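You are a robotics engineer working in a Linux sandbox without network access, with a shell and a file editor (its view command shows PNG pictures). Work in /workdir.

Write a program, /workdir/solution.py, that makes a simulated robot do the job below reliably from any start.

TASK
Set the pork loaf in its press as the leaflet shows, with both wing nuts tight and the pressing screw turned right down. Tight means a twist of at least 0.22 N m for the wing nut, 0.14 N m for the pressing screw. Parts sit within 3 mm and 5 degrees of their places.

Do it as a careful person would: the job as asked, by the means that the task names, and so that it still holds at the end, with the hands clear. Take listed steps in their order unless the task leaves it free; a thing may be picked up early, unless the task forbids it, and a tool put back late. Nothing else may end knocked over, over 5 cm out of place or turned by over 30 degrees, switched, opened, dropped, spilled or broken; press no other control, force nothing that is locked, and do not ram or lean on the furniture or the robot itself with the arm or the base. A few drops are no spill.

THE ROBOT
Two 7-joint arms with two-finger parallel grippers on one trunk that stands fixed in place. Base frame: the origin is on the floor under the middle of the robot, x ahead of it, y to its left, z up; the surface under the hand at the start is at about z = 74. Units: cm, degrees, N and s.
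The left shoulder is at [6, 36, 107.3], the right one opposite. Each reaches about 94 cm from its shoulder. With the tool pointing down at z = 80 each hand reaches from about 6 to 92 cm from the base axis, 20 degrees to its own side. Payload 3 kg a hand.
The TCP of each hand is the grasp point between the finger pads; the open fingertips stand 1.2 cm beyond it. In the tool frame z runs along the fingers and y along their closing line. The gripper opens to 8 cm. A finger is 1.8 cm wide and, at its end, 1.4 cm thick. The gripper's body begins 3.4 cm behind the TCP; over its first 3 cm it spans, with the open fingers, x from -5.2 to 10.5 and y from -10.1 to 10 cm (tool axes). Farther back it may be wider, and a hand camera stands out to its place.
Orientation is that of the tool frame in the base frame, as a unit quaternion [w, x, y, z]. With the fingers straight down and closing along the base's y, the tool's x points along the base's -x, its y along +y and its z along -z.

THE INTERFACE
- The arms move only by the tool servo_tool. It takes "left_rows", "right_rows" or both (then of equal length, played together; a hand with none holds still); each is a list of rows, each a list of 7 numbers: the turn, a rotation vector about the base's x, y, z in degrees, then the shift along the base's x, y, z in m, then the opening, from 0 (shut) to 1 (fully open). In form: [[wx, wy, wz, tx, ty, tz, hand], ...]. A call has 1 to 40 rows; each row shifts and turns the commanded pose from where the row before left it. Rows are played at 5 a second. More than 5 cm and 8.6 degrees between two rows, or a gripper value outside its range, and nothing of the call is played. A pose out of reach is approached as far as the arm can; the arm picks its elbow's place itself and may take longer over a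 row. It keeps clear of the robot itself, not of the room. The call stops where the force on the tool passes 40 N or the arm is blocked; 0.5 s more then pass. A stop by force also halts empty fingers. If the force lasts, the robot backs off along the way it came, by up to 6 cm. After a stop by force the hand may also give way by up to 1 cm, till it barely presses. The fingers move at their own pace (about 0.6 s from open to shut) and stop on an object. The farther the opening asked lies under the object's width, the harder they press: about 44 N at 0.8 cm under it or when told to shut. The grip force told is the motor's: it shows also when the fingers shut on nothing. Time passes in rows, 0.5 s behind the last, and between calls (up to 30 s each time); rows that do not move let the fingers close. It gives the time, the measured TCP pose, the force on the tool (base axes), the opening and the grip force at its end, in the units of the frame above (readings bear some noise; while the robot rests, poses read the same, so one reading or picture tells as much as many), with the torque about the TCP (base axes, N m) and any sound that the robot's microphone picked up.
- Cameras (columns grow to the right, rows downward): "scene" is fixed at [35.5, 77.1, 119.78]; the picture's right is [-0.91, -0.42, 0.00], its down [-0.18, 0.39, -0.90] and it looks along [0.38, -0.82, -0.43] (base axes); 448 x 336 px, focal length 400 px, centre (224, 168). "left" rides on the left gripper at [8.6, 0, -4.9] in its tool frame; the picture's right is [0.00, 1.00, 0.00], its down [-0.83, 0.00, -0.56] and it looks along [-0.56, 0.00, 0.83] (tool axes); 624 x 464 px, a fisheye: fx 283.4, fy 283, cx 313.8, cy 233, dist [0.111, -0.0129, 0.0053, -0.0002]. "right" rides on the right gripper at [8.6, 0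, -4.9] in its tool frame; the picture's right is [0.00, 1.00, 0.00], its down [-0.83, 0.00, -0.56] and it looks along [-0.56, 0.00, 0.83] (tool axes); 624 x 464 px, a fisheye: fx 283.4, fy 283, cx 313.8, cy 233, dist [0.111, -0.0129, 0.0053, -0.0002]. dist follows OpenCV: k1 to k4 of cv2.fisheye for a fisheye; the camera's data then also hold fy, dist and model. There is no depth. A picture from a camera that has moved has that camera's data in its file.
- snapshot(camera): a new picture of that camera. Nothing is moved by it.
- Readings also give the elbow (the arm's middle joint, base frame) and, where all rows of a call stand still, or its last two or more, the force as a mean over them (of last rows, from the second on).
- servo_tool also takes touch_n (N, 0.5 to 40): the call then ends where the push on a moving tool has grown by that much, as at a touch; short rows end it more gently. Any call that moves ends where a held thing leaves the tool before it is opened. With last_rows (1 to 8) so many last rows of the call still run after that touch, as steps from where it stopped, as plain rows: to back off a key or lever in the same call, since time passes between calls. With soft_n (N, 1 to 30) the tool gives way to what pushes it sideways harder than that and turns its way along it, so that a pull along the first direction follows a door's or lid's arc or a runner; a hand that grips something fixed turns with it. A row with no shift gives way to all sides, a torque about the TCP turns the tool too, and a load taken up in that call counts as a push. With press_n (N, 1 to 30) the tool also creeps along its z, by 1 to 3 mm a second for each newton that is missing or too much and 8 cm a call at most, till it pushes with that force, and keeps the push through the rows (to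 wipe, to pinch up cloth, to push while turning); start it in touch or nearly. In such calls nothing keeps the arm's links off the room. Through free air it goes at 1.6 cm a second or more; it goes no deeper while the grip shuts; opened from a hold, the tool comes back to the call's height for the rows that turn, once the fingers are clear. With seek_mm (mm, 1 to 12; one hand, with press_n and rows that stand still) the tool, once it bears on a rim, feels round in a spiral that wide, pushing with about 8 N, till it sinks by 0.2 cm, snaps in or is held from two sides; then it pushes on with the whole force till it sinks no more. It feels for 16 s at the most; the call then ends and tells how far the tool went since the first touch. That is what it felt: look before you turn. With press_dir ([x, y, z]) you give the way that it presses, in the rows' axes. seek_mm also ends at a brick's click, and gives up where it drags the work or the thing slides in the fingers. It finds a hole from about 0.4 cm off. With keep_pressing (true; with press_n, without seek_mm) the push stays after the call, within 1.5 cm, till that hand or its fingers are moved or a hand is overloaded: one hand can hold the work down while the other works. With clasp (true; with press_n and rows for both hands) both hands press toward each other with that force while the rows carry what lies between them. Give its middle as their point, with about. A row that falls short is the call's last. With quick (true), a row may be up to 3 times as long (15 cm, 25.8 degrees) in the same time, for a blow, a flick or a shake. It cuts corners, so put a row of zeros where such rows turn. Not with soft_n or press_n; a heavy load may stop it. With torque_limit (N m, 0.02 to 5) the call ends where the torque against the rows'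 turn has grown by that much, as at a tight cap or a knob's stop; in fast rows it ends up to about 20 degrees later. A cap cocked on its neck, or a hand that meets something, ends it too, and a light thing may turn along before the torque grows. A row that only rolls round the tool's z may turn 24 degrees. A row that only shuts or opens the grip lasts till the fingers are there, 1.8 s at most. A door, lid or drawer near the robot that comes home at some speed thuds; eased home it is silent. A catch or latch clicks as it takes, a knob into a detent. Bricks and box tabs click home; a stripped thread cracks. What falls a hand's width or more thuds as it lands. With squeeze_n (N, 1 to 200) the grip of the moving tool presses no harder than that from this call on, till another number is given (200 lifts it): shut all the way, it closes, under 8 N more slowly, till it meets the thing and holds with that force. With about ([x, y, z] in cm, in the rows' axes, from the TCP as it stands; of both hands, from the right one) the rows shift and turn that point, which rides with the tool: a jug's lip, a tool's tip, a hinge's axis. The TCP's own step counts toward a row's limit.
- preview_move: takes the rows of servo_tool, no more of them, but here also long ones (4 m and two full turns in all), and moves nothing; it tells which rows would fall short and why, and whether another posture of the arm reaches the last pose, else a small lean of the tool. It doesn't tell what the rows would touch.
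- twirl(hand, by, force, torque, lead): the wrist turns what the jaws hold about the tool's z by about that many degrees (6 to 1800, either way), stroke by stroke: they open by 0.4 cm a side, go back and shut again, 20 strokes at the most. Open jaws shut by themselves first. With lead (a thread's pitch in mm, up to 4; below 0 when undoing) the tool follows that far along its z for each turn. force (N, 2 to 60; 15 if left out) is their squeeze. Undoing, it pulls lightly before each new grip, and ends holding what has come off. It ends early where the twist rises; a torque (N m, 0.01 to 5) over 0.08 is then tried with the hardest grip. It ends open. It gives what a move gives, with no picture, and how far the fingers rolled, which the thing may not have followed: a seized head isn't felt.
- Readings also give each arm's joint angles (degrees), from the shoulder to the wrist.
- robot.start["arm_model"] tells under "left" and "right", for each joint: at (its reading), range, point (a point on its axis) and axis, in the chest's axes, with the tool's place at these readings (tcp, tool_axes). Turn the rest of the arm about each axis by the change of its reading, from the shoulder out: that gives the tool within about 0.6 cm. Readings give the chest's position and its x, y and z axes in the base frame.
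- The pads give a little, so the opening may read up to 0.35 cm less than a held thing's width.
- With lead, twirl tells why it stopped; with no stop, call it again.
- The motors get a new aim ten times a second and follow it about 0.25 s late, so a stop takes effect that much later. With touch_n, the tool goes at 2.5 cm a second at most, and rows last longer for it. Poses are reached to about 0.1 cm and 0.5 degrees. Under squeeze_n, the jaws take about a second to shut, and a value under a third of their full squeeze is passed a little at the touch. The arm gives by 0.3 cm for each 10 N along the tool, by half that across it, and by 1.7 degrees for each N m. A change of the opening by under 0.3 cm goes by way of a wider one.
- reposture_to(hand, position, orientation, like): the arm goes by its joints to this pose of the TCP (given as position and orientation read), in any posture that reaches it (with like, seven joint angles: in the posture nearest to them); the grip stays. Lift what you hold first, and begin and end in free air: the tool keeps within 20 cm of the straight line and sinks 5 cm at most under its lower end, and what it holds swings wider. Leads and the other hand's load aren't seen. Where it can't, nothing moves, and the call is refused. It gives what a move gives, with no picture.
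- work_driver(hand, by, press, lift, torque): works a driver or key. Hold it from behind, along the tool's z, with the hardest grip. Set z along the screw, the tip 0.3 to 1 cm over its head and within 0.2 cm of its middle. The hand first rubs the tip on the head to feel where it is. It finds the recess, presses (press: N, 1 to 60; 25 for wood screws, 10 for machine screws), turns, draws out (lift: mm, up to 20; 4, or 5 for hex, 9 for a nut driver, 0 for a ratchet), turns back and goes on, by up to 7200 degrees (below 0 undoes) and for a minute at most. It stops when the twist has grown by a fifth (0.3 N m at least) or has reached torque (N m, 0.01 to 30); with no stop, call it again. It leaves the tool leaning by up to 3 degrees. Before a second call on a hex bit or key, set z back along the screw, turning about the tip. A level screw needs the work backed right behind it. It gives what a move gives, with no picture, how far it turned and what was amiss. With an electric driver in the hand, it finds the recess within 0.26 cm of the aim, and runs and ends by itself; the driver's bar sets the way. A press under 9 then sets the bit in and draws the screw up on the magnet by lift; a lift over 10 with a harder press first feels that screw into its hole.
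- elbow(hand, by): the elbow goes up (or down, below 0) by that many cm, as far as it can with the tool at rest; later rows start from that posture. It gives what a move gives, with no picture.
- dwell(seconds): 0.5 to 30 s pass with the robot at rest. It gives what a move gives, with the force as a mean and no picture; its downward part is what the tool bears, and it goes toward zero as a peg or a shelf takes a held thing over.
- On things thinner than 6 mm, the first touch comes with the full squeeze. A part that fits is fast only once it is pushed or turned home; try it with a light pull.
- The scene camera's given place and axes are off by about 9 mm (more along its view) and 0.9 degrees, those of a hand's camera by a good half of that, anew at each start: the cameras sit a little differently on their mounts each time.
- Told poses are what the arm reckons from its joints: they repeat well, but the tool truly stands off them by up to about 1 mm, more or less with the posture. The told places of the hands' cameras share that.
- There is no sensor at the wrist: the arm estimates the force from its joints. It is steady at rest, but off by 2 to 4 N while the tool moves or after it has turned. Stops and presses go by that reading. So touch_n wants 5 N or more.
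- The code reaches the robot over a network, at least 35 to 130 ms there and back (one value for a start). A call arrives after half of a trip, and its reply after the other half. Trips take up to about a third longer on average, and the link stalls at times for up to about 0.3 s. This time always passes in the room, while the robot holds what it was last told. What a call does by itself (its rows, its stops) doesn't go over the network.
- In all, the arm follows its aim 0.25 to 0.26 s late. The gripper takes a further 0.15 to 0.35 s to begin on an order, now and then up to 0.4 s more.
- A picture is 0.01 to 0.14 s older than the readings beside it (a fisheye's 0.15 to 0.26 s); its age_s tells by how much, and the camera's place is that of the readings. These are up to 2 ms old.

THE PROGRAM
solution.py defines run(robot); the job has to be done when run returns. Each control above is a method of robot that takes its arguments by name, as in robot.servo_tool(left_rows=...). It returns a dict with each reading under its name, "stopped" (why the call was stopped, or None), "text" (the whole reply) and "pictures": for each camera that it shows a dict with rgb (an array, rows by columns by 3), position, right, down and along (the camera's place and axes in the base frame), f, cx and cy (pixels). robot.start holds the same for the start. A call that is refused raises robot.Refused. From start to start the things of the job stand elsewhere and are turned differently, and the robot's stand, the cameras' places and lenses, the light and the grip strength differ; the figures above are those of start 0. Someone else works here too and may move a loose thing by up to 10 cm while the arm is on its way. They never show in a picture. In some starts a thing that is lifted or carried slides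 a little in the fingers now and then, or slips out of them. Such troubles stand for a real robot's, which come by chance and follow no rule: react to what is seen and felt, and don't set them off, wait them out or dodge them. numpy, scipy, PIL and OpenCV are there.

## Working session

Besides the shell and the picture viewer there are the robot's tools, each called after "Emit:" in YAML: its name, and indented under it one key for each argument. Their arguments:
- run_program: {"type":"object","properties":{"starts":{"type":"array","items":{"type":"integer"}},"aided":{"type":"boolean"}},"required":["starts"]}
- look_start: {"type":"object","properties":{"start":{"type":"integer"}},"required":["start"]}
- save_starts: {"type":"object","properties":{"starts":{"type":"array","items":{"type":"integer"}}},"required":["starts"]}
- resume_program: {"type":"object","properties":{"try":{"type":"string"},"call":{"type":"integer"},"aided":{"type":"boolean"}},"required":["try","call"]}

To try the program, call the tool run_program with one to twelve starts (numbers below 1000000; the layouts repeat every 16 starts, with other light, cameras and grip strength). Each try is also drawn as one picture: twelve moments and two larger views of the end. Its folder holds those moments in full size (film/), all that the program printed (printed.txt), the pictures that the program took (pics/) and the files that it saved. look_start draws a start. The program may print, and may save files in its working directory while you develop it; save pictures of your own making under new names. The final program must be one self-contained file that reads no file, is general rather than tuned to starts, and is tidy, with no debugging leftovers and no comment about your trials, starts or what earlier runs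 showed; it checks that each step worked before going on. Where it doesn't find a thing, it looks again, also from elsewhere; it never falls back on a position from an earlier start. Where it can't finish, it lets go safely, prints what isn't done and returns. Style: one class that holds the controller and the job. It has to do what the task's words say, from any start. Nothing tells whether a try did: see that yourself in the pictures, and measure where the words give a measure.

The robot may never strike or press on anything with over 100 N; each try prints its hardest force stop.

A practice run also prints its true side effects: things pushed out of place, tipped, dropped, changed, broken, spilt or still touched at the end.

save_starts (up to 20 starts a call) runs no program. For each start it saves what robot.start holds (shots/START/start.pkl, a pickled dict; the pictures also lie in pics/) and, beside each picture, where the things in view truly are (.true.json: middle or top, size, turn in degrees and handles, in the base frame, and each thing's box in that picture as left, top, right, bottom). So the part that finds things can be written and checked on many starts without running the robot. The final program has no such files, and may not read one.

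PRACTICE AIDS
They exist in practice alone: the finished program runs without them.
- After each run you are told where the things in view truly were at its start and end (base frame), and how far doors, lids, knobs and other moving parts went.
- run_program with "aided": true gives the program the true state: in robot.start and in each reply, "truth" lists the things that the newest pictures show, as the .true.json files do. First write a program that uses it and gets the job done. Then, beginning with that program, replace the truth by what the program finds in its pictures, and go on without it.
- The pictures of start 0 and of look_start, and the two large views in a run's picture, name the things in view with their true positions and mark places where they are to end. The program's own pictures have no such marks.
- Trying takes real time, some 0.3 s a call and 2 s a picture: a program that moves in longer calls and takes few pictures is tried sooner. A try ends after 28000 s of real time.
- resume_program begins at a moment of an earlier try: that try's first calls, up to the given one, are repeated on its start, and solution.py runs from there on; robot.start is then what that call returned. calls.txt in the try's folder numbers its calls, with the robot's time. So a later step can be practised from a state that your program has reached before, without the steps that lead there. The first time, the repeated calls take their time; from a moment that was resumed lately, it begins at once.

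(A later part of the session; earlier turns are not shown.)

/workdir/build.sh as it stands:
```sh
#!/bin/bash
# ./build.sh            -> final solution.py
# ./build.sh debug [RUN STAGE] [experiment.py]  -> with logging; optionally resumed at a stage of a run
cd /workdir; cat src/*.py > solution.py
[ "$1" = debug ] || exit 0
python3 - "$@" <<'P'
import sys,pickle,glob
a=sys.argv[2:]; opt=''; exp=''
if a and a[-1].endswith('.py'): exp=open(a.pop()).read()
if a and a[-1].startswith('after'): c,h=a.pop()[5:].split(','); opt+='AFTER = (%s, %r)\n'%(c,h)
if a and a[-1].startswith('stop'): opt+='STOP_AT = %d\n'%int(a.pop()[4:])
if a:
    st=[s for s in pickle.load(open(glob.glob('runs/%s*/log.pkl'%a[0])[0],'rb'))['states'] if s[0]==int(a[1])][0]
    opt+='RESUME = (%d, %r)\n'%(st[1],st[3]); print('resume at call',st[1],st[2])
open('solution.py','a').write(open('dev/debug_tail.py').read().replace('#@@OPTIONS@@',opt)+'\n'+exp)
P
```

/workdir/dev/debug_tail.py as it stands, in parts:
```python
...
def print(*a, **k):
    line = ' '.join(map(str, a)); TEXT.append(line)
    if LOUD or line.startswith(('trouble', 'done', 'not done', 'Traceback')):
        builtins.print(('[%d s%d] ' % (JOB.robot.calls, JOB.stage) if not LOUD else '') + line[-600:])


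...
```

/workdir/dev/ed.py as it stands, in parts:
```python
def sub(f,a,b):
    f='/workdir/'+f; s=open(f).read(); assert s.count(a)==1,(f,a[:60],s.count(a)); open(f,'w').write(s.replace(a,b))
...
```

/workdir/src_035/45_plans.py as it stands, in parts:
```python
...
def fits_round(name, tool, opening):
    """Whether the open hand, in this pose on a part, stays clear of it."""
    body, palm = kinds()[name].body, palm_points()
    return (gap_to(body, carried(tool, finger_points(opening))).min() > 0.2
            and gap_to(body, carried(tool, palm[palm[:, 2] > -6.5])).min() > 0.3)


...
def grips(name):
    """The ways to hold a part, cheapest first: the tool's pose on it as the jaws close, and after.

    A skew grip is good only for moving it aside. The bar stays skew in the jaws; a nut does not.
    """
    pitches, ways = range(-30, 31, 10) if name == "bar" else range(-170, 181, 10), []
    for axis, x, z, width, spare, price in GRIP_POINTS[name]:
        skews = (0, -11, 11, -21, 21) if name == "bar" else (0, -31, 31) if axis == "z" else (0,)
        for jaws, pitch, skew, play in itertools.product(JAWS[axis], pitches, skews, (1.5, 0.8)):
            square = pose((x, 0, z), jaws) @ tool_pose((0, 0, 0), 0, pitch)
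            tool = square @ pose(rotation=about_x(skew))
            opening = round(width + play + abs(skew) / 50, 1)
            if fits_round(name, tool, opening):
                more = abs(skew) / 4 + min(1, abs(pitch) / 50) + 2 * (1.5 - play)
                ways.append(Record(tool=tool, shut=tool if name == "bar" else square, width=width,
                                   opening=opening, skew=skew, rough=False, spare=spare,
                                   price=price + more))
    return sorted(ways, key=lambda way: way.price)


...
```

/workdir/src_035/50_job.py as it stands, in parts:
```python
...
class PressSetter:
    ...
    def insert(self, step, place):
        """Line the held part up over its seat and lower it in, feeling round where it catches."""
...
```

```bash
cd /workdir && grep -n "fit#\|pick nut\|shut" runs/038_start56/log.txt | sed -n 1,40p | cut -c1-150; sed -n 1,40p dev/logs.py; grep -n '"nut"\|nut=' -A4 src/15_parts.py | head -40
```

```text
5:[24 t611]  pick nut right cost 48.4 lean 1 grip [0.  0.  1.6] 4.15 skew 0  final False
6:      fit#0 v14 nut 0.61 d[ 0.14 -0.05  0.03] r[ 0.7 -2.6 -0.5]
8:[29 t649]    shut r p[ 61.27 -25.03  76.03] F[ 0.8 -1.9 -0.8] Tz0.06 w4.06 G33
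11:      fit#1 v15 hold nut first 0.63 best 0.63 of 49 d[-0.01 -0.04 -0.05]
14:[36 t666]  pick nut right cost 23.3 lean 0 grip [0.   0.   1.85] 4.15 skew 0  final False
15:      fit#2 v16 nut 0.53 d[ 0.05 -0.22 -0.03] r[ 1.9 -1.4 -3.9]
17:[41 t687]    shut r p[57.25 -2.35 75.35] F[ 0.9 -1.7  1. ] Tz0.06 w4.00 G33
21:      fit#3 v17 hold nut first 0.41 best 0.45 of 49 d[0. 0. 0.]
24:[49 t706]  pick nut right cost 11.6 lean 40 grip [0.   0.   1.85] 4.15 skew 0  final True
25:      fit#4 v18 nut 0.53 d[ 0.05  0.14 -0.01] r[-0.3  0.5  0.4]
27:[54 t716]    shut r p[57.07  6.13 75.61] F[-1.  -0.6 -1.6] Tz0.08 w1.06 G34
33:[82 t758]  pick nut right cost 26.6 lean 8 grip [0.   0.   0.75] 1.5 skew 0  final False
34:      fit#5 v33 nut 0.60 d[-0.02 -0.07 -0.05] r[ 0.6 -0.3 -1.5]
36:[87 t794]    shut r p[59.23  5.44 75.47] F[-1.  -1.   0.4] Tz0.16 w1.47 G32
39:      fit#6 v34 hold nut first 0.59 best 0.63 of 49 d[ 0.19 -0.05 -0.11]
42:[94 t808]  pick nut right cost 11.6 lean 40 grip [0.   0.   1.85] 4.15 skew 0  final True
43:      fit#7 v35 nut 0.57 d[-0.04  0.21  0.01] r[ 0.7 -0.6 -0. ]
45:[99 t820]    shut r p[57.   -1.79 75.63] F[-0.3  0.5 -0.8] Tz-0.14 w0.42 G34
52:[129 t864]  pick nut left cost 0.1 lean 0 grip [0.   0.   1.85] 4.15 skew 0  final True
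53:      fit#8 v50 nut 0.70 d[0.08 0.06 0.04] r[ 0.  -0.1 -0.5]
55:[135 t894]    shut l p[58.72 -3.32 75.75] F[-0.6 -1.   1.3] Tz-0.10 w4.06 G33
59:      fit#9 v51 hold nut first 0.73 best 0.74 of 4 d[ 0.01  0.04 -0.14]
60:      fit#10 v51 foot 0.72 d[ 0.04 -0.13 -0.02] r[ 0.   0.2 -0.2]
62:      fit#11 v52 hold nut first 0.74 best 0.74 of 4 d[-0.03  0.02 -0.01]
63:      fit#12 v52 foot 0.72 d[ 0.08 -0.18  0.01] r[-0.2  0.2 -0.3]
69:      fit#13 v53 nut 0.69 d[-0.11  0.17  0.05] r[0.7 0.3 0.4]
70:      fit#14 v53 foot 0.74 d[ 0.05 -0.12 -0.01] r[-0.2  0.2 -0.3]
from env import *
def load(run):
    L=pickle.load(open(glob.glob('/workdir/runs/%s*/log.pkl'%run)[0],'rb')); return L
def view(L,n):
    d=L['views'][n]; rgb=cv2.imdecode(d['jpg'],1)
    pic=dict(rgb=rgb,right=d['told_axes'][0],down=d['told_axes'][1],along=d['told_axes'][2],position=d['told_eye'],f=d['focal'][0],fy=d['focal'][1],cx=d['centre'][0],cy=d['centre'][1],dist=d['bend'][::-1][1:])
    v=make_view(pic,d['hand'],d['tool'],d['width']); correct_view(v,L['mounts'][d['hand']]); paint(v,L['tints'][d['hand']]); return v
def show_fit(L,k,size=440,margin=1.25):
    f=L['fits'][k]; v=view(L,f['view']); others=[(kinds()[n].bulk,fr) for n,fr in f['others']]
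    body=joined([(kinds()[n].body,fr) for n,fr in f['parts']]) if f.get('parts') else kinds()[f['name']].body
    im=overlay(body,f['frame'],v,size,others,margin); cv2.putText(im,'#%d v%d %s %.2f'%(k,f['view'],f['name'],f['score']),(3,14),0,.5,(255,255,0),1); return im
if __name__=='__main__':
    L=load(sys.argv[1]); ims=[]
    for a in sys.argv[2:]:
        ims.append(view(L,int(a[1:])).rgb if a[0]=='v' else show_fit(L,int(a)))
    sheet(ims,'/workdir/v/a.png',2 if sys.argv[2][0]=='v' else 3)
84:        "nut": (nut_shape(), "brass", rests((0, 180, 20), (100, 360, 20), (180, 180, 20))),
85-        "screw": (shape(screw, spacing=0.15), "dark", rests((0, 180, 20), (104, 360, 15))),
86-        "mould": (pipe_shape(2.88, 2.56, 9), "edge",
87-                  rests((0, 1, 1), (12, 360, 45), (90, 180, 10))),
88-        "plunger": (plunger_shape(), "steel", rests((0, 1, 1), (122, 360, 20), (180, 1, 1))),
```

```bash
cd /workdir/dev && python logs.py 038 2 3 4 5 7 8 && grep -n "def nut_shape" -A14 ../src/15_parts.py; grep -h -A3 "pick nut.*lean [3-6][0-9]" ../runs/0[23]*/log.txt | grep "pick nut\|shut" | cut -c1-120
```

```text
28:def nut_shape():
29-    rim = [(0.5, 0.4), (0.9, 0.4), (1.45, 0.6), (2.1, 1.6), (2, 2.3), (1.35, 2.3), (0.7, 1.1)]
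30-    wing = np.array([(x, y, z) for x, z in rim for y in (-0.22, 0.22)])
31-    return shape([cylinder(0.9, 0, 1.2), wing, wing * [-1, 1, 1]],
32-                 [(0.39, 0, 0, 1.2, 1), (0.39, 0, 0, 0, -1)], 0.12)
33-
34-
35-def bar_shape():
36-    holes = [(radius, x, 0, z, side) for radius, x in ((0.44, RODS[0]), (0.44, RODS[1]), (0.55, 0))
37-             for z, side in ((0, -1), (1.2, 1))]
38-    return shape([box(8.8, 1.4, (0, 1.2))], holes)
39-
40-
41-def pipe_shape(outer, inner, height):
42-    return shape([cylinder(outer, 0, height, count=48 if outer > 2 else 32)],
[273 t537]  pick nut right cost 6.0 lean 30 grip [0.   0.   1.85] 4.15 skew 0 final True
[602 t1290]  pick nut right cost 6.5 lean 30 grip [0.   0.   1.85] 4.15 skew 0  final True
[49 t706]  pick nut right cost 11.6 lean 40 grip [0.   0.   1.85] 4.15 skew 0  final True
[54 t716]    shut r p[57.07  6.13 75.61] F[-1.  -0.6 -1.6] Tz0.08 w1.06 G34
[94 t808]  pick nut right cost 11.6 lean 40 grip [0.   0.   1.85] 4.15 skew 0  final True
[99 t820]    shut r p[57.   -1.79 75.63] F[-0.3  0.5 -0.8] Tz-0.14 w0.42 G34
```

View /workdir/v/a.png

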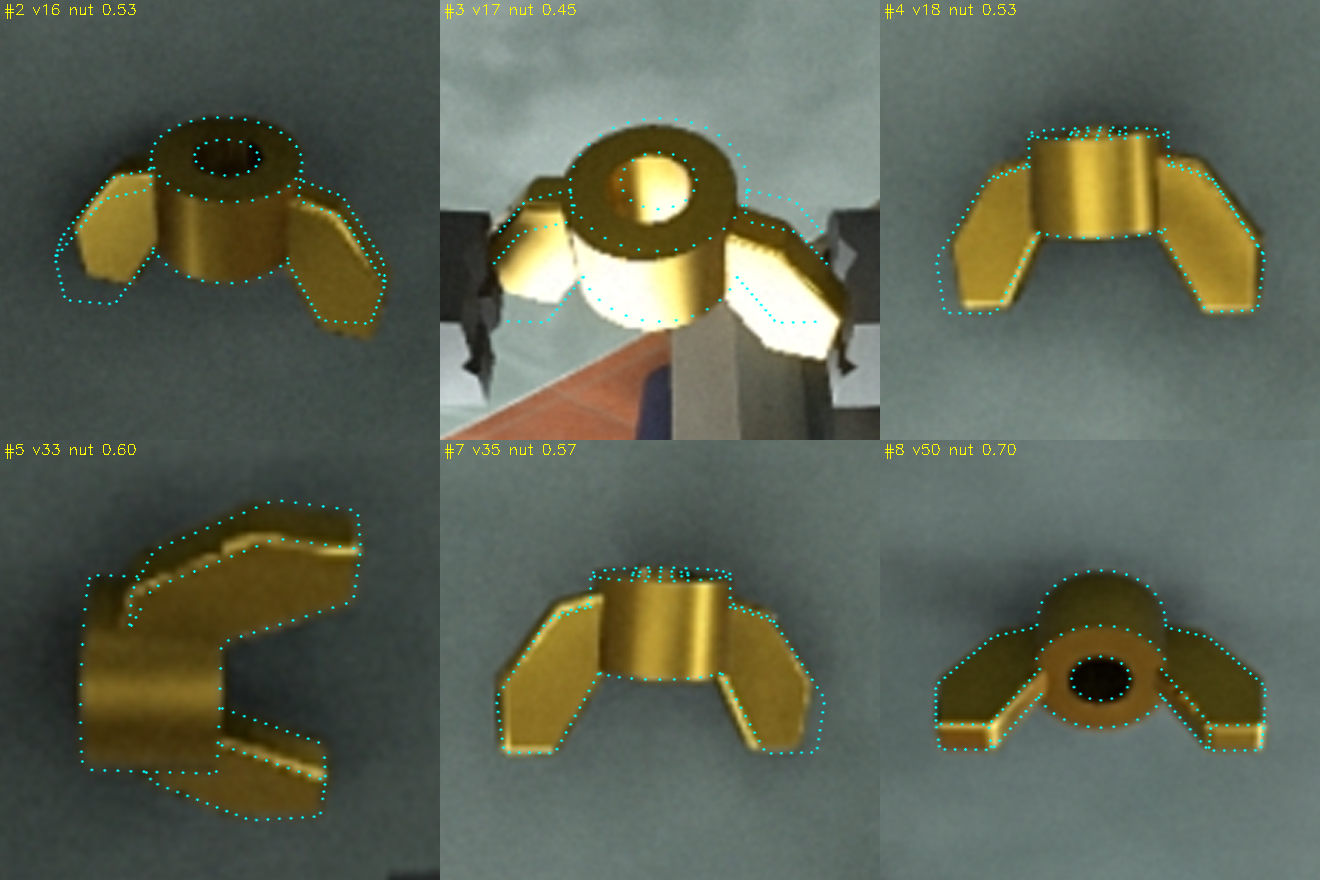

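```bash
cd /workdir; for f in runs/029*/log.txt runs/030*/log.txt runs/031*/log.txt runs/032*/log.txt; do echo "## $f"; grep -n "pick nut\|letgo nut\|trouble\|DROPPED nut\|picked" $f | grep -A1 "nut" | grep -v "^--" | sed 's/F\[.*Tz//; s/  */ /g' | cut -c1-130; done | head -70
```

```text
## runs/029_start32/log.txt
2:[285 t550] pick nut right cost 1.0 lean 0 grip [0. 0. 1.85] 4.15 skew 0 final True
8:[291 t562] picked r p[ 55.59 -27.27 80.24] -0.17 w4.07
15:[320 t602] pick nut right cost 59.2 lean 0 grip [0.01 0.18 1.06] 2.95495816872171 skew 0 ROUGH final False
21:[326 t637] picked r p[ 60.72 -18.78 80.54] 0.12 w1.49
23:[329 t645] letgo nut part [70.6 -7.96 75.28] seat [70.51 -8. 75.39] r p[71.6 -7.95 75.61] 0.00 w1.49
24:[331 t649] pick nut right cost 41.5 lean 21 grip [0. 0. 1.6] 4.15 skew 0 final False
28:trouble: things near the nut are not where they were
31:[360 t700] pick nut right cost 32.9 lean 20 grip [0.3 0.01 1.29] 3.8997181227186193 skew 0 ROUGH final False
37:trouble: the nut has left the fingers: stopped in row 5 (right hand): the held thing left the tool; the commanded pose is now t
42:[395 t780] pick nut right cost 2.2 lean 10 grip [0. 0. 1.85] 4.15 skew 0 final True
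45:trouble: things near the nut are not where they were
49:[427 t838] pick nut right cost 0.5 lean 0 grip [0. 0. 1.85] 4.15 skew 0 final True
54:[433 t864] picked r p[ 77.99 -11.52 79.96] -0.07 w4.05
62:[439 t874] letgo nut part [68.93 3.73 89.1 ] seat [68.99 3.73 89.13] r p[69.04 3.67 91.09] 0.09 w4.05
123:[580 t1121] picked r p[ 63.43 -13.56 80.21] -0.22 w5.88
## runs/030_start33/log.txt
## runs/030_start37/log.txt
## runs/031_start33/log.txt
44:[428 t954] pick nut right cost 0.4 lean 0 grip [0. 0. 1.85] 4.15 skew 0 final True
51:[435 t974] picked r p[ 67.35 -40.48 80.64] -0.09 w4.06
53:[438 t979] DROPPED nut 3/14 r p[ 65.67 -29.01 84.66] 0.09 w0.00
54:trouble: forced drop of the nut
58:[464 t1017] pick nut right cost 1.0 lean 0 grip [0. 0. 1.85] 4.15 skew 0 final True
64:[470 t1050] picked r p[ 62.54 -47.38 80.19] -0.03 w4.07
72:[476 t1062] letgo nut part [ 63.3 -12.29 89.18] seat [ 63.31 -12.35 89.12] r p[ 63.34 -12.33 91.33] 0.04 w4.07
125:[602 t1290] pick nut right cost 6.5 lean 30 grip [0. 0. 1.85] 4.15 skew 0 final True
131:[608 t1307] picked r p[ 66.5 -33.62 80.7 ] 0.11 w4.06
133:[611 t1316] DROPPED nut 29/34 r p[71.26 -2.57 94. ] -0.17 w0.00
134:trouble: forced drop of the nut
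139:trouble: not found: nut
144:trouble: not found: nut
148:trouble: no nut was seen that a hand could take
152:trouble: no nut was seen that a hand could take
157:trouble: no nut was seen that a hand could take
162:trouble: no nut was seen that a hand could take
167:trouble: no nut was seen that a hand could take
172:trouble: no nut was seen that a hand could take
## runs/032_start33/log.txt
```

```bash
cd /workdir && sed -n 40,70p dev/t_drop.py
```

```text
    while True:
        xy=a+rng.uniform(0,1)*(b-a)+rng.normal(size=2)*3; F=resting(kind,about_z(rng.uniform(0,360))@about_x(lean)@about_z(rng.uniform(-19,19) if t.name=='nut' and lean==90 else 0),[*xy,0])
        H=height_map(job.bodies(t),74.,.2)[cells_of(carried(F,kind.body.points),.2)] if 0 else m.widened[0][cells_of(carried(F,kind.body.points),.2)]
        if np.ptp(H)<.15 and H.max()<75.4 and job.inside[cells_of(xy,.5)]>1: return raised(F,H.max())
import os
ONLY=[int(x) for x in os.environ.get('ONLY','').split()]; TILES=[]
def draw(job,t,k):
    H=height_map(job.bodies(),74.,.1); x,y=cells_of(t.frame[:3,3],.1); H=np.pad(H,200,constant_values=74)[x:x+400,y:y+400]
    im=cv2.applyColorMap((np.sqrt((H-74).clip(0,16)/16)*255).astype(np.uint8),cv2.COLORMAP_VIRIDIS)[::-1,::-1].copy()
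    cv2.putText(im,str(k),(5,25),0,.8,(255,255,255),2); TILES.append(im); cv2.imwrite('/workdir/dev/v/a.png',np.hstack(TILES))
if __name__=='__main__':
    name=sys.argv[1]; rng=np.random.default_rng(int(sys.argv[3]) if len(sys.argv)>3 else 0); ok=0; N=int(sys.argv[2])
    for k in range(N):
        s=k%16; job,step,t=scene(s,name,rng.integers(2) if name in('nut','tube') else 0)
        t.frame=job.settled(name,dropped(job,t,rng,float(sys.argv[4]) if len(sys.argv)>4 else LEAN[name])); at=t.frame.copy(); t0=time.time()
        if ONLY and k not in ONLY: continue
        if ONLY: draw(job,t,k)
        good,out=chain(job,step,t); ok+=good
        print(k,at[:3,3].round(1),'%.0fs'%(time.time()-t0),' > '.join(out),flush=True)
    print(name,ok,'of',N)
```

```bash
cd /workdir && cat > solution.py <<'E'
def run(robot):
    s = robot.start
    for h in ("left", "right"):
        print([s.get(h + k) for k in ("_position", "_orientation", "_gripper_width", "_wrist_force")])
    print(s["t"], s["stopped"])
    robot.snapshot(camera="right")
E
```

```text
(no output)
```

Emit:
resume_program:
  try: "035_start56"
  call: 310
  aided: true

```text
start 56: the program ran to its end; ended at 656 s after 1 calls; force stops 0; side effects: none; picture: runs/039_start56/film.png
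truly, at the start (base frame, cm): press foot middle [75.1, 9.1, 82.0], turned -87.0 degrees; steel mould middle [63.7, 17.3, 78.5], turned -180.0 degrees; wrapped pork loaf middle [82.3, 50.8, 78.7], turned 74.0 degrees; press plunger middle [59.8, 4.0, 75.5], turned -37.0 degrees; cross bar middle [53.7, -16.9, 75.3], turned 81.0 degrees; spacer tube middle [63.0, 28.7, 80.8], turned -95.0 degrees; spacer tube middle [74.9, 27.6, 80.8], turned -95.0 degrees; wing nut middle [64.1, -24.6, 75.9], turned -83.0 degrees; wing nut middle [60.0, -28.6, 75.9], turned -157.0 degrees; pressing screw middle [65.7, -18.9, 77.8], turned -167.0 degrees; bamboo board middle [69.9, 38.6, 75.9], turned -95.0 degrees; bamboo board middle [70.1, -23.9, 75.7], turned -83.0 degrees; leaflet middle [98.1, 10.4, 87.3], turned -85.0 degrees
truly, at the end (base frame, cm): press foot middle [70.4, 4.9, 82.0], turned -85.0 degrees; steel mould middle [70.5, 4.9, 79.7], turned 5.0 degrees; press plunger middle [70.6, 4.8, 84.5], turned -60.0 degrees; cross bar middle [70.5, 4.8, 87.8], turned 94.0 degrees; spacer tube middle [69.9, 11.9, 81.2], turned -103.0 degrees; spacer tube middle [71.0, -2.0, 81.2], turned -80.0 degrees; wing nut middle [59.6, -29.4, 75.7], turned -80.0 degrees; bamboo board middle [70.1, -23.9, 75.7], turned -83.0 degrees
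[[36.02, 55.99, 104.07], [-0.002, -0.292, 0.957, 0.001], 8.0, [2.7, -1.0, -4.3]]
[[57.53, -36.29, 77.66], [0.0, -0.466, 0.885, -0.001], 0.0, [0.6, -1.2, -1.4]]
655.5 None
```

```bash
cd /workdir && cp solution_035.py solution.py; sed -n 305,316p runs/035_start56/calls.txt
```

```text
305 610.9 s servo_tool
306 611.0 s snapshot
307 644.6 s servo_tool
308 644.7 s snapshot
309 648.1 s servo_tool
310 655.5 s servo_tool
311 657.7 s servo_tool
312 659.2 s servo_tool
313 661.5 s servo_tool
314 665.3 s servo_tool
315 667.9 s servo_tool
316 668.0 s snapshot
```

```bash
cd /workdir; cmp solution.py solution_035.py; sed -n 330,470p runs/035_start56/calls.txt | awk 'p&&$4=="servo_tool"{printf "%s:%.1f ",$1,$2-p} $4=="snapshot"{printf "P "} $4=="elbow"{printf "e "} {p=$2}'
```

```text
e P P 333:3.9 P P 336:4.5 P P 339:3.5 P 341:4.0 P 343:23.9 e P 346:1.1 347:2.0 348:5.6 349:3.6 350:3.7 P 352:1.5 353:1.6 354:1.2 355:2.3 356:6.4 P 358:1.1 359:2.0 360:1.7 361:1.2 362:2.2 363:6.3 e 365:2.4 P P 368:2.1 P P 371:3.7 P P 374:2.7 e e e P P 380:3.9 P P 383:4.5 P P 386:3.5 P 388:4.1 e P 391:24.6 P 393:1.1 394:2.0 395:5.6 396:3.6 397:2.3 P 399:1.7 400:1.6 401:1.2 402:2.2 403:6.7 P 405:0.9 406:2.0 407:1.6 408:1.2 409:2.2 410:6.3 e 412:2.4 P P 415:2.1 P P 418:3.7 P P 421:2.6 P P 424:3.9 P P 427:4.4 P P 430:3.3 e P 433:3.9 P 435:22.4 P 437:1.1 438:2.2 439:5.6 440:3.6 441:1.8 P 443:1.5 444:1.9 445:1.0 446:2.2 447:6.2 P 449:1.1 450:2.0 451:1.8 452:1.2 453:2.2 454:6.3 455:2.6 P P 458:2.0 P P 461:3.7 P P 464:2.6 P P 467:3.9 P P 470:4.5 
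```

```bash
cd /workdir && python - <<'E'
import sys; sys.path.insert(0,'dev')
from ed import *
P='src/45_plans.py'
sub(P,'''    A skew grip is good only for moving it aside. The bar stays skew in the jaws; a nut does not.
    """''','''    A skew grip is good only for moving it aside. The bar stays skew in the jaws; a nut does not.
    A nut on its side rolls onto one wing, and fingers that slant would pass over that.
    """''')
sub(P,'''            if fits_round(name, tool, opening):
                more =''','''            slants = name == "nut" and axis == "x" and 40 < abs(pitch) < 80
            if not slants and fits_round(name, tool, opening):
                more =''')
E
cd dev && (OMP_NUM_THREADS=1 timeout 200 python t_drop.py nut 6 1 121 > /tmp/a.txt 2>&1 & OMP_NUM_THREADS=1 timeout 200 python t_drop.py nut 6 2 90 > /tmp/b.txt 2>&1; wait); cat /tmp/a.txt /tmp/b.txt; cd .. && ./build.sh debug dev/x_from.py
```

```text
0 [ 70.7 -35.1  76. ] 23s r9/10 c54 T90 r0.7 w1.5 > r0/54 c28 T36 r0.3 w4.2 > l10/10 c1 T0 w4.2
1 [67.7 -2.2 76.6] 18s NONE pick50
2 [ 69.6 -34.4  76.1] 35s r0/0 c48 T90 r0.6 w1.5 > l10/44 c26 T36 w4.2 > r0/0 c0 T0 w4.2
3 [ 68.  -34.5  76.1] 28s r0/0 c50 T90 r0.6 w1.5 > r0/54 c28 T36 r0.3 w4.2 > l0/0 c1 T0 w4.2
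4 [63.   7.3 75.4] 36s SHOVE r20 [-3.  2.] c16 2s > r1/30 c51 T90 r0.9 w4.2 > r10/44 c25 T36 w4.2 > l0/0 c0 T0 w4.2
5 [ 73.1 -37.7  76.1] 30s r0/0 c49 T90 r0.6 w1.5 > r10/44 c26 T36 w4.2 > l0/0 c0 T0 w4.2
nut 5 of 6
0 [ 55.3 -26.4  74.9] 22s r5/0 c42 T90 r0.6 w1.5 > r0/54 c28 T36 r0.3 w4.2 > l10/10 c1 T0 w4.2
1 [ 59.3 -32.6  74.9] 27s r1/10 c41 T90 r0.7 w1.5 > l0/54 c27 T36 r0.3 w4.2 > l0/0 c0 T0 w4.2
2 [ 69.2 -14.7  74.9] 55s SHOVE r30 [ 6. -0.] c17 2s > r30/30 c51 T90 r0.9 w4.2 > r0/54 c28 T36 r0.3 w4.2 > r0/0 c1 T0 w4.2
3 [ 62.6 -34.7  75.7] 10s r2/54 c29 T36 r0.3 w4.2 > l0/0 c1 T0 w4.2
4 [62.  -5.8 75.5] 17s r4/0 c39 T90 r0.6 w1.5 > r10/44 c25 T36 w4.2 > l0/0 c0 T0 w4.2
5 [ 67.6 -27.7  75.6] 30s r2/0 c42 T90 r0.6 w1.5 > r0/54 c28 T36 r0.3 w4.2 > l0/0 c0 T0 w4.2
nut 6 of 6
```

Emit:
resume_program:
  try: "035_start56"
  call: 282
  aided: true

```text
start 56: the program ran to its end; ended at 1513 s after 389 calls; force stops 0; side effects: none; picture: runs/040_start56/film.png
truly, at the start (base frame, cm): press foot middle [75.1, 9.1, 82.0], turned -87.0 degrees; steel mould middle [63.7, 17.3, 78.5], turned -180.0 degrees; wrapped pork loaf middle [82.3, 50.8, 78.7], turned 74.0 degrees; press plunger middle [59.8, 4.0, 75.5], turned -37.0 degrees; cross bar middle [53.7, -16.9, 75.3], turned 81.0 degrees; spacer tube middle [63.0, 28.7, 80.8], turned -95.0 degrees; spacer tube middle [74.9, 27.6, 80.8], turned -95.0 degrees; wing nut middle [64.1, -24.6, 75.9], turned -83.0 degrees; wing nut middle [60.0, -28.6, 75.9], turned -157.0 degrees; pressing screw middle [65.7, -18.9, 77.8], turned -167.0 degrees; bamboo board middle [69.9, 38.6, 75.9], turned -95.0 degrees; bamboo board middle [70.1, -23.9, 75.7], turned -83.0 degrees; leaflet middle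 [98.1, 10.4, 87.3], turned -85.0 degrees
truly, at the end (base frame, cm): press foot middle [70.5, 4.9, 82.0], turned -86.0 degrees; steel mould middle [70.5, 4.9, 79.7], turned 5.0 degrees; press plunger middle [70.5, 4.9, 84.5], turned -61.0 degrees; cross bar middle [70.5, 4.9, 87.8], turned 94.0 degrees; spacer tube middle [70.0, 12.0, 81.2], turned -103.0 degrees; spacer tube middle [71.1, -2.0, 81.2], turned -81.0 degrees; wing nut middle [70.0, 11.9, 90.3], turned 136.0 degrees; wing nut middle [71.0, -2.0, 89.5], turned 118.0 degrees; pressing screw middle [65.7, -18.9, 77.8], turned -167.0 degrees; bamboo board middle [70.1, -23.9, 75.7], turned -83.0 degrees; leaflet middle [98.1, 10.4, 87.3], turned -85.0 degrees
[29 s1] trouble: no nut was seen that a hand could take
[75 s1] trouble: things near the nut are not where they were
[125 s1] trouble: the arm was stopped: stopped in row 5 (left hand): the held thing left the tool; the commanded pose is now the measured one
[156 s1] trouble: no nut was seen that a hand could take
[203 s1] trouble: things near the nut are not where they were
[251 s1] trouble: the fingers did not get hold of the nut
[297 s1] trouble: the fingers did not get hold of the nut
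[361 s1] trouble: the nut has slipped from the fingers
```

```bash
cd /workdir; cp solution_035.py solution.py; grep -v "elbow [lr]" runs/040_start56/log.txt | sed 's/F\[.*Tz//; s/  */ /g' | cut -c1-190
```

```text
[24 t611] survey v0 35s table 74.00 boa[ 70. -23.7 74.6] boa[70. 38.8 74.6] lea[98.4 10.6 87.3] foo[70.5 5. 82. ] nut[ 61.6 -24.9 75.5]T118 scr[ 65.7 -18.8 77.8] rac[ 70.6 -23. 76.1]
[24 t611] TRUTH [([61.6, -25.0, 75.6], [4.2, 1.8, 2.3]), ([71.0, -2.1, 89.5], [4.2, 1.8, 2.3])]
[24 t611] == stage 1 install nut
[24 t611] SHOVE nut [ 62.56 -24.71 76.08]
 fit#0 v14 nut 0.65 d[ 0.01 -0.04 0.02] r[-0.9 0.5 0.3]
[27 t648] play {'touch_n': 7.0} r p[ 61.72 -24.94 78.12] -0.01 w0.00 stopped in row 14 (right hand): the force on the tool changed by as much as was asked; the commanded pose now 
trouble: no nut was seen that a hand could take
[60 t700] survey v15 17s table 74.00 boa[ 70. -23.8 74.6] boa[70. 38.7 74.6] lea[98.3 10.6 87.3] foo[70.4 4.9 82. ] nut[ 59.3 -29.6 75.8]T91 scr[ 65.7 -18.8 77.8] rac[ 70.6 -23. 76.1]
[60 t700] TRUTH [([59.4, -29.7, 75.7], [4.2, 1.8, 2.3]), ([71.0, -2.1, 89.5], [4.2, 1.8, 2.3])]
[60 t700] pick nut right cost 40.0 lean 10 grip [0. 0. 0.75] 1.5 skew 0 final False
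 fit#1 v29 nut 0.64 d[ 0.03 -0.09 -0.02] r[-2. -1.2 -0.1]
[65 t737] play {'touch_n': 7.0} r p[ 59.77 -29.52 76.37] -0.11 w3.04 
[66 t738] shut r p[ 59.84 -29.53 76.48] -0.07 w1.44 G33
[67 t742] play {'touch_n': 15.0} r p[ 59.76 -29.54 80.41] 0.12 w1.44 
[67 t742] picked r p[ 59.76 -29.54 80.41] 0.12 w1.44
 fit#2 v30 hold nut first 0.32 best 0.65 of 49 d[-0.11 0. -0.09]
[71 t749] play {'touch_n': 7.0} r p[57.7 -1.59 75.62] 0.05 w1.44 stopped in row 5 (right hand): the force on the tool changed by as much as was asked; the commanded pose now l 
[71 t749] letgo nut part [58.29 -1.13 75.11] seat [58.31 -1.19 74.9 ] r p[57.7 -1.59 75.62] 0.05 w1.44
[73 t753] pick nut right cost 25.1 lean 10 grip [0. 0. 1.85] 4.15 skew 0 final False
 fit#3 v31 nut 0.35 d[-0.19 0.43 -0.02] r[-1.2 -0.6 3.5]
trouble: things near the nut are not where they were
[104 t805] survey v32 3s table 74.00 boa[ 70. -23.7 74.6] boa[70. 38.8 74.6] lea[98.4 10.5 87.3] foo[70.5 5. 82. ] nut[57.3 -1.6 74.9]T91 scr[ 65.7 -18.8 77.8] rac[ 70.6 -23. 76.1]
[104 t805] TRUTH [([57.3, -1.7, 74.9], [4.2, 1.8, 2.3]), ([71.0, -2.1, 89.5], [4.2, 1.8, 2.3])]
[104 t805] pick nut right cost 35.1 lean 5 grip [0. 0. 1.6] 4.15 skew 0 final False
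 fit#4 v46 nut 0.54 d[-0.03 0.06 -0.01] r[-4.5 -3.2 6.6]
[108 t822] play {'touch_n': 7.0} r p[57.07 -1.87 75.91] 0.14 w4.99 stopped in row 7 (right hand): the force on the tool changed by as much as was asked; the commanded pose now l 
[109 t823] shut r p[57.06 -1.86 75.92] 0.11 w4.03 G34
[110 t827] play {'touch_n': 15.0} r p[56.97 -1.82 79.91] -0.17 w4.03 
[110 t827] picked r p[56.97 -1.82 79.91] -0.17 w4.03
 fit#5 v47 hold nut first 0.58 best 0.65 of 49 d[-0.06 -0.15 0.02]
[114 t835] play {'touch_n': 7.0} r p[57.21 12.67 76.38] -0.07 w4.03 
[114 t835] letgo nut part [57.11 12.87 74.47] seat [57. 13. 74.] r p[57.21 12.67 76.38] -0.07 w4.03
[116 t838] pick nut left cost 0.0 lean 0 grip [0. 0. 1.85] 4.15 skew 0 final True
 fit#6 v48 nut 0.66 d[0.21 0.05 0.04] r[-0.1 0. 9. ]
[122 t854] play {'touch_n': 7.0} l p[57.16 13. 75.84] -0.07 w5.70 
[123 t856] shut l p[57.16 13. 75.83] -0.05 w4.06 G32
[124 t860] play {'touch_n': 15.0} l p[57.21 13.05 79.92] -0.06 w3.94 
[124 t860] picked l p[57.21 13.05 79.92] -0.06 w3.94
[125 t862] play {} l p[58.1 12.99 86.52] 0.01 w0.00 stopped in row 5 (left hand): the held thing left the tool; the commanded pose is now the measured one 
[125 t862] MISS left goal [69.89 11.95 94.84] is [58.1 12.99 86.52] turn [-0.13 -0.19 27.2 ] J [19.3, 28.9, 4.5, 123.8, -5.0, 27.6, -8.0] -> [17.8, 21.5, 6.0, 123.1, -4.2, 35.6, -11.2] elbow
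[125 t862] TEXT t: 861.5 | left joints allow a turn about the tool's z of: [230.0, -170.0] | stopped in row 5 (left hand): the held thing left the tool; the commanded pose is now the measure
trouble: the arm was stopped: stopped in row 5 (left hand): the held thing left the tool; the commanded pose is now the measured one
[151 t899] survey v49 17s table 74.00 boa[ 70. -23.7 74.6] boa[70. 38.7 74.6] lea[98.6 10.6 87.3] foo[70.5 5. 82. ] nut[52.6 7.2 75.3]T179 scr[ 65.7 -18.8 77.8] rac[ 70.6 -23. 76.1]
[151 t899] TRUTH [([52.7, 7.1, 75.1], [4.2, 1.8, 2.3]), ([71.0, -2.1, 89.5], [4.2, 1.8, 2.3])]
[151 t899] SHOVE nut [52.65 7.19 76.46]
 fit#7 v63 nut 0.78 d[ 0.02 -0.17 -0.02] r[ 1.8 -0.9 -2. ]
[154 t936] play {'touch_n': 7.0} r p[52.7 7.17 77.5 ] -0.01 w0.00 stopped in row 14 (right hand): the force on the tool changed by as much as was asked; the commanded pose now 
trouble: no nut was seen that a hand could take
[187 t989] survey v64 15s table 74.00 boa[ 70. -23.7 74.6] boa[70. 38.8 74.6] lea[98.3 10.5 87.3] foo[70.4 5. 82. ] nut[52.8 5.5 74.9]T87 scr[ 65.6 -18.8 77.8] rac[ 70.6 -23. 76.1]
[187 t989] TRUTH [([52.8, 5.4, 74.9], [4.2, 1.8, 2.3]), ([71.0, -2.1, 89.5], [4.2, 1.8, 2.3])]
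[187 t989] pick nut left cost 40.3 lean 16 grip [0. 0. 0.75] 1.5 skew 0 final False
 fit#8 v78 nut 0.60 d[-0.03 -0.24 0. ] r[-0.7 -1.2 -2.2]
[192 t1031] play {'touch_n': 7.0} l p[53.1 5.17 75.68] 0.01 w3.04 
[193 t1036] shut l p[53.1 5.18 75.68] -0.06 w1.47 G33
[194 t1040] play {'touch_n': 15.0} l p[53.14 5.15 79.68] -0.17 w1.47 
[194 t1040] picked l p[53.14 5.15 79.68] -0.17 w1.47
 SLID#9 v79 hold nut first 0.44 best 0.53 of 49 d[-0.62 -0.08 1.08]
[198 t1047] play {'touch_n': 7.0} l p[57.01 -0.69 76.33] -0.04 w1.44 
[198 t1047] letgo nut part [57.69 -1.98 74.71] seat [57.65 -2. 74.9 ] l p[57.01 -0.69 76.33] -0.04 w1.44
[200 t1050] pick nut right cost 25.1 lean 10 grip [0. 0. 1.85] 4.15 skew 0 final False
 fit#10 v80 nut 0.20 d[0.62 0.18 0.05] r[ 0.3 0.5 -2.4]
trouble: things near the nut are not where they were
[232 t1111] survey v81 17s table 74.00 boa[ 70. -23.7 74.6] boa[70. 38.8 74.6] lea[98.5 10.5 87.3] foo[70.5 5. 82. ] nut[56.2 -1.1 74.8]T118 scr[ 65.7 -18.8 77.8] rac[ 70.6 -23. 76.1]
[232 t1111] TRUTH [([56.2, -1.2, 74.8], [4.2, 1.8, 2.3]), ([71.0, -2.1, 89.5], [4.2, 1.8, 2.3])]
[232 t1111] pick nut left cost 46.3 lean 8 grip [0. 0. 1.6] 4.15 skew 0 final False
 fit#11 v95 nut 0.59 d[0.16 0.03 0.05] r[ 1.2 -1.8 0.8]
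[237 t1154] play {'touch_n': 7.0} l p[55.94 -1.01 75.57] -0.05 w4.96 
[238 t1156] shut l p[55.96 -1.08 75.55] -0.15 w4.06 G33
[239 t1159] play {'touch_n': 15.0} l p[55.89 -1.02 79.45] 0.07 w4.06 
[239 t1159] picked l p[55.89 -1.02 79.45] 0.07 w4.06
 fit#12 v96 hold nut first 0.66 best 0.67 of 49 d[-0.02 0.06 -0.1 ]
[243 t1165] play {'touch_n': 7.0} l p[56.47 5.92 75.76] -0.06 w4.06 stopped in row 5 (left hand): the force on the tool changed by as much as was asked; the commanded pose now li 
[243 t1165] letgo nut part [57.69 5.97 75.09] seat [57.65 6. 74.9 ] l p[56.47 5.92 75.76] -0.06 w4.06
[245 t1169] pick nut right cost 25.1 lean 10 grip [0. 0. 1.85] 4.15 skew 0 final False
 fit#13 v97 nut 0.37 d[-0.11 0.08 -0.03] r[-0.2 0.7 -2.7]
[250 t1190] play {'touch_n': 7.0} r p[55.67 6.16 75.59] -0.09 w5.70 
[251 t1191] shut r p[55.67 6.15 75.54] -0.22 w1.06 G33
trouble: the fingers did not get hold of the nut
[277 t1230] survey v98 16s table 74.00 boa[ 70. -23.7 74.6] boa[70. 38.7 74.6] lea[98.6 10.6 87.3] foo[70.5 5. 82. ] nut[57.4 7.6 75. ]T93 scr[ 65.7 -18.8 77.8] rac[ 70.6 -23. 76.1]
[277 t1230] TRUTH [([57.4, 7.5, 74.9], [4.2, 1.8, 2.3]), ([71.0, -2.1, 89.5], [4.2, 1.8, 2.3])]
[277 t1230] pick nut right cost 42.3 lean 0 grip [-0.01 0.11 1.26] 3.015813937460699 skew 0 ROUGH final False
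 fit#14 v112 nut 0.60 d[-0.05 -0.16 -0.08] r[-0.1 1.6 -1.9]
[281 t1267] play {'touch_n': 7.0} r p[57.27 7.53 75.27] 0.16 w4.38 stopped in row 8 (right hand): the force on the tool changed by as much as was asked; the commanded pose now l 
[282 t1272] shut r p[57.32 7.48 75.26] 0.18 w1.50 G33
[283 t1276] play {'touch_n': 15.0} r p[57.28 7.48 79.3 ] -0.12 w1.50 
 SLID#15 v113 hold nut first 0.31 best 0.54 of 49 d[-0.54 0.01 -0.13]
[284 t1276] picked r p[57.28 7.48 79.3 ] -0.12 w1.50
 fit#16 v114 hold nut first 0.54 best 0.55 of 49 d[0.02 0.02 0.01]
[289 t1285] play {'touch_n': 7.0} r p[57.17 4.92 75.82] 0.18 w1.47 stopped in row 12 (right hand): the force on the tool changed by as much as was asked; the commanded pose now 
[289 t1285] letgo nut part [58.3 4.68 75.4 ] seat [58.31 4.69 74.9 ] r p[57.17 4.92 75.82] 0.18 w1.47
[291 t1288] pick nut left cost 25.1 lean 10 grip [0. 0. 1.85] 4.15 skew 0 final False
 fit#17 v115 nut 0.15 d[ 0.13 -0.34 0. ] r[ 0.8 -0.4 1.1]
[296 t1310] play {'touch_n': 7.0} l p[57.1 5.56 75.51] 0.05 w5.66 
[297 t1312] shut l p[57.11 5.55 75.53] 0.12 w0.00 G23
trouble: the fingers did not get hold of the nut
[322 t1349] survey v116 17s table 74.00 boa[ 70. -23.8 74.6] boa[70. 38.7 74.6] lea[98.3 10.5 87.3] foo[70.4 5. 82. ] nut[55.6 7.4 74.9]T119 scr[ 65.6 -18.8 77.8] rac[ 70.6 -23. 76.1]
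[322 t1349] TRUTH [([55.6, 7.4, 74.8], [4.2, 1.8, 2.3]), ([71.0, -2.1, 89.5], [4.2, 1.8, 2.3])]
[322 t1349] pick nut right cost 46.2 lean 2 grip [0. 0. 0.75] 1.5 skew -31 final False
 fit#18 v130 nut 0.66 d[ 0.03 -0.08 -0.01] r[-1.4 -1.1 -0.3]
[326 t1385] play {'touch_n': 7.0} r p[55.65 7.01 75.35] 0.08 w3.58 
[327 t1386] shut r p[55.65 7. 75.46] 0.09 w1.44 G33
[328 t1390] play {'touch_n': 15.0} r p[55.64 7. 79.46] 0.02 w1.44 
 fit#19 v131 hold nut first 0.63 best 0.65 of 49 d[0.08 0.02 0.13]
[329 t1390] picked r p[55.64 7. 79.46] 0.02 w1.44
 fit#20 v132 hold nut first 0.56 best 0.56 of 49 d[ 0.03 -0.02 -0.03]
[333 t1396] play {'touch_n': 7.0} r p[57.93 5.33 75.46] -0.07 w1.44 
[333 t1396] letgo nut part [58.37 4.72 75.07] seat [58.31 4.69 74.9 ] r p[57.93 5.33 75.46] -0.07 w1.44
[335 t1400] pick nut left cost 25.1 lean 10 grip [0. 0. 1.85] 4.15 skew 0 final False
 fit#21 v133 nut 0.30 d[0.14 0.05 0.04] r[ 0.6 -0.6 -2.1]
[340 t1421] play {'touch_n': 7.0} l p[57.12 6.03 75.56] 0.03 w5.70 
[341 t1422] shut l p[57.11 6.04 75.53] 0.07 w3.97 G32
[342 t1426] play {'touch_n': 15.0} l p[57.15 6.05 79.58] -0.38 w3.97 
[342 t1426] picked l p[57.15 6.05 79.58] -0.38 w3.97
 fit#22 v134 hold nut first 0.36 best 0.41 of 49 d[0. 0. 0.]
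[346 t1435] play {'touch_n': 7.0} l p[57.59 6.04 76.34] 0.24 w3.97 stopped in row 13 (left hand): the force on the tool changed by as much as was asked; the commanded pose now l 
[346 t1435] letgo nut part [57.18 5.63 74.47] seat [57. 5.5 74. ] l p[57.59 6.04 76.34] 0.24 w3.97
[348 t1439] pick nut left cost 0.0 lean 0 grip [0. 0. 1.85] 4.15 skew 0 final True
 fit#23 v135 nut 0.40 d[-0.1 -0.15 0.01] r[-0. 0. -2.1]
[352 t1445] play {'touch_n': 7.0} l p[56.88 5.34 75.87] -0.14 w5.70 
[353 t1446] shut l p[56.87 5.34 75.85] -0.04 w4.00 G33
[354 t1450] play {'touch_n': 15.0} l p[56.87 5.41 79.86] -0.23 w4.00 
[354 t1450] picked l p[56.87 5.41 79.86] -0.23 w4.00
 fit#24 v136 hold nut first 0.51 best 0.55 of 49 d[ 0.08 0.08 -0.15]
 fit#25 v136 foot 0.70 d[ 0.08 -0.1 -0.03] r[ 0. 0.3 -0.4]
[356 t1454] aim [70.07 11.84 89.13] n 260 hold [0.1 0.07 1.72] part [-0.1 0.13 4.04] lean 0.6
 fit#26 v137 hold nut first 0.53 best 0.54 of 49 d[ 0.06 -0.02 -0.06]
 fit#27 v137 foot 0.71 d[ 0.06 -0.18 0.01] r[-0. 0.2 -0.4]
[358 t1457] aim [70.03 11.79 89.16] n 257 hold [0.16 0.05 1.66] part [-0.02 0.14 1.81] lean 0.7
[360 t1461] play {'touch_n': 8.0} l p[70.07 11.61 91.75] 0.00 w4.00 stopped in row 5 (left hand): the force on the tool changed by as much as was asked; the commanded pose now li 
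[361 t1472] play {'press_n': 9, 'seek_mm': 3, 'press_dir': [0, 0, -1]} l p[70.21 11.47 90.85] -0.11 w1.60 stopped in row 1 (left hand): it sank and bears again, or is held from two sides; th
trouble: the nut has slipped from the fingers
[362 t1473] play {'touch_n': 15.0} l p[70.25 11.49 90.85] 0.19 w1.60 stopped in row 5 (left hand): the force on the tool changed by as much as was asked; the commanded pose now li 
[389 t1513] survey v138 17s table 74.00 boa[ 70. -23.7 74.6] boa[70. 38.7 74.6] lea[98.5 10.5 87.3] foo[70.5 5. 82. ] nut[70. 12. 90.4] scr[ 65.7 -18.8 77.8] rac[ 70.6 -23. 76.1]
[389 t1513] TRUTH [([70.0, 11.9, 90.3], [4.2, 1.8, 2.3]), ([71.0, -2.0, 89.5], [4.2, 1.8, 2.3])]
[389 t1513] end, cpu 383
```

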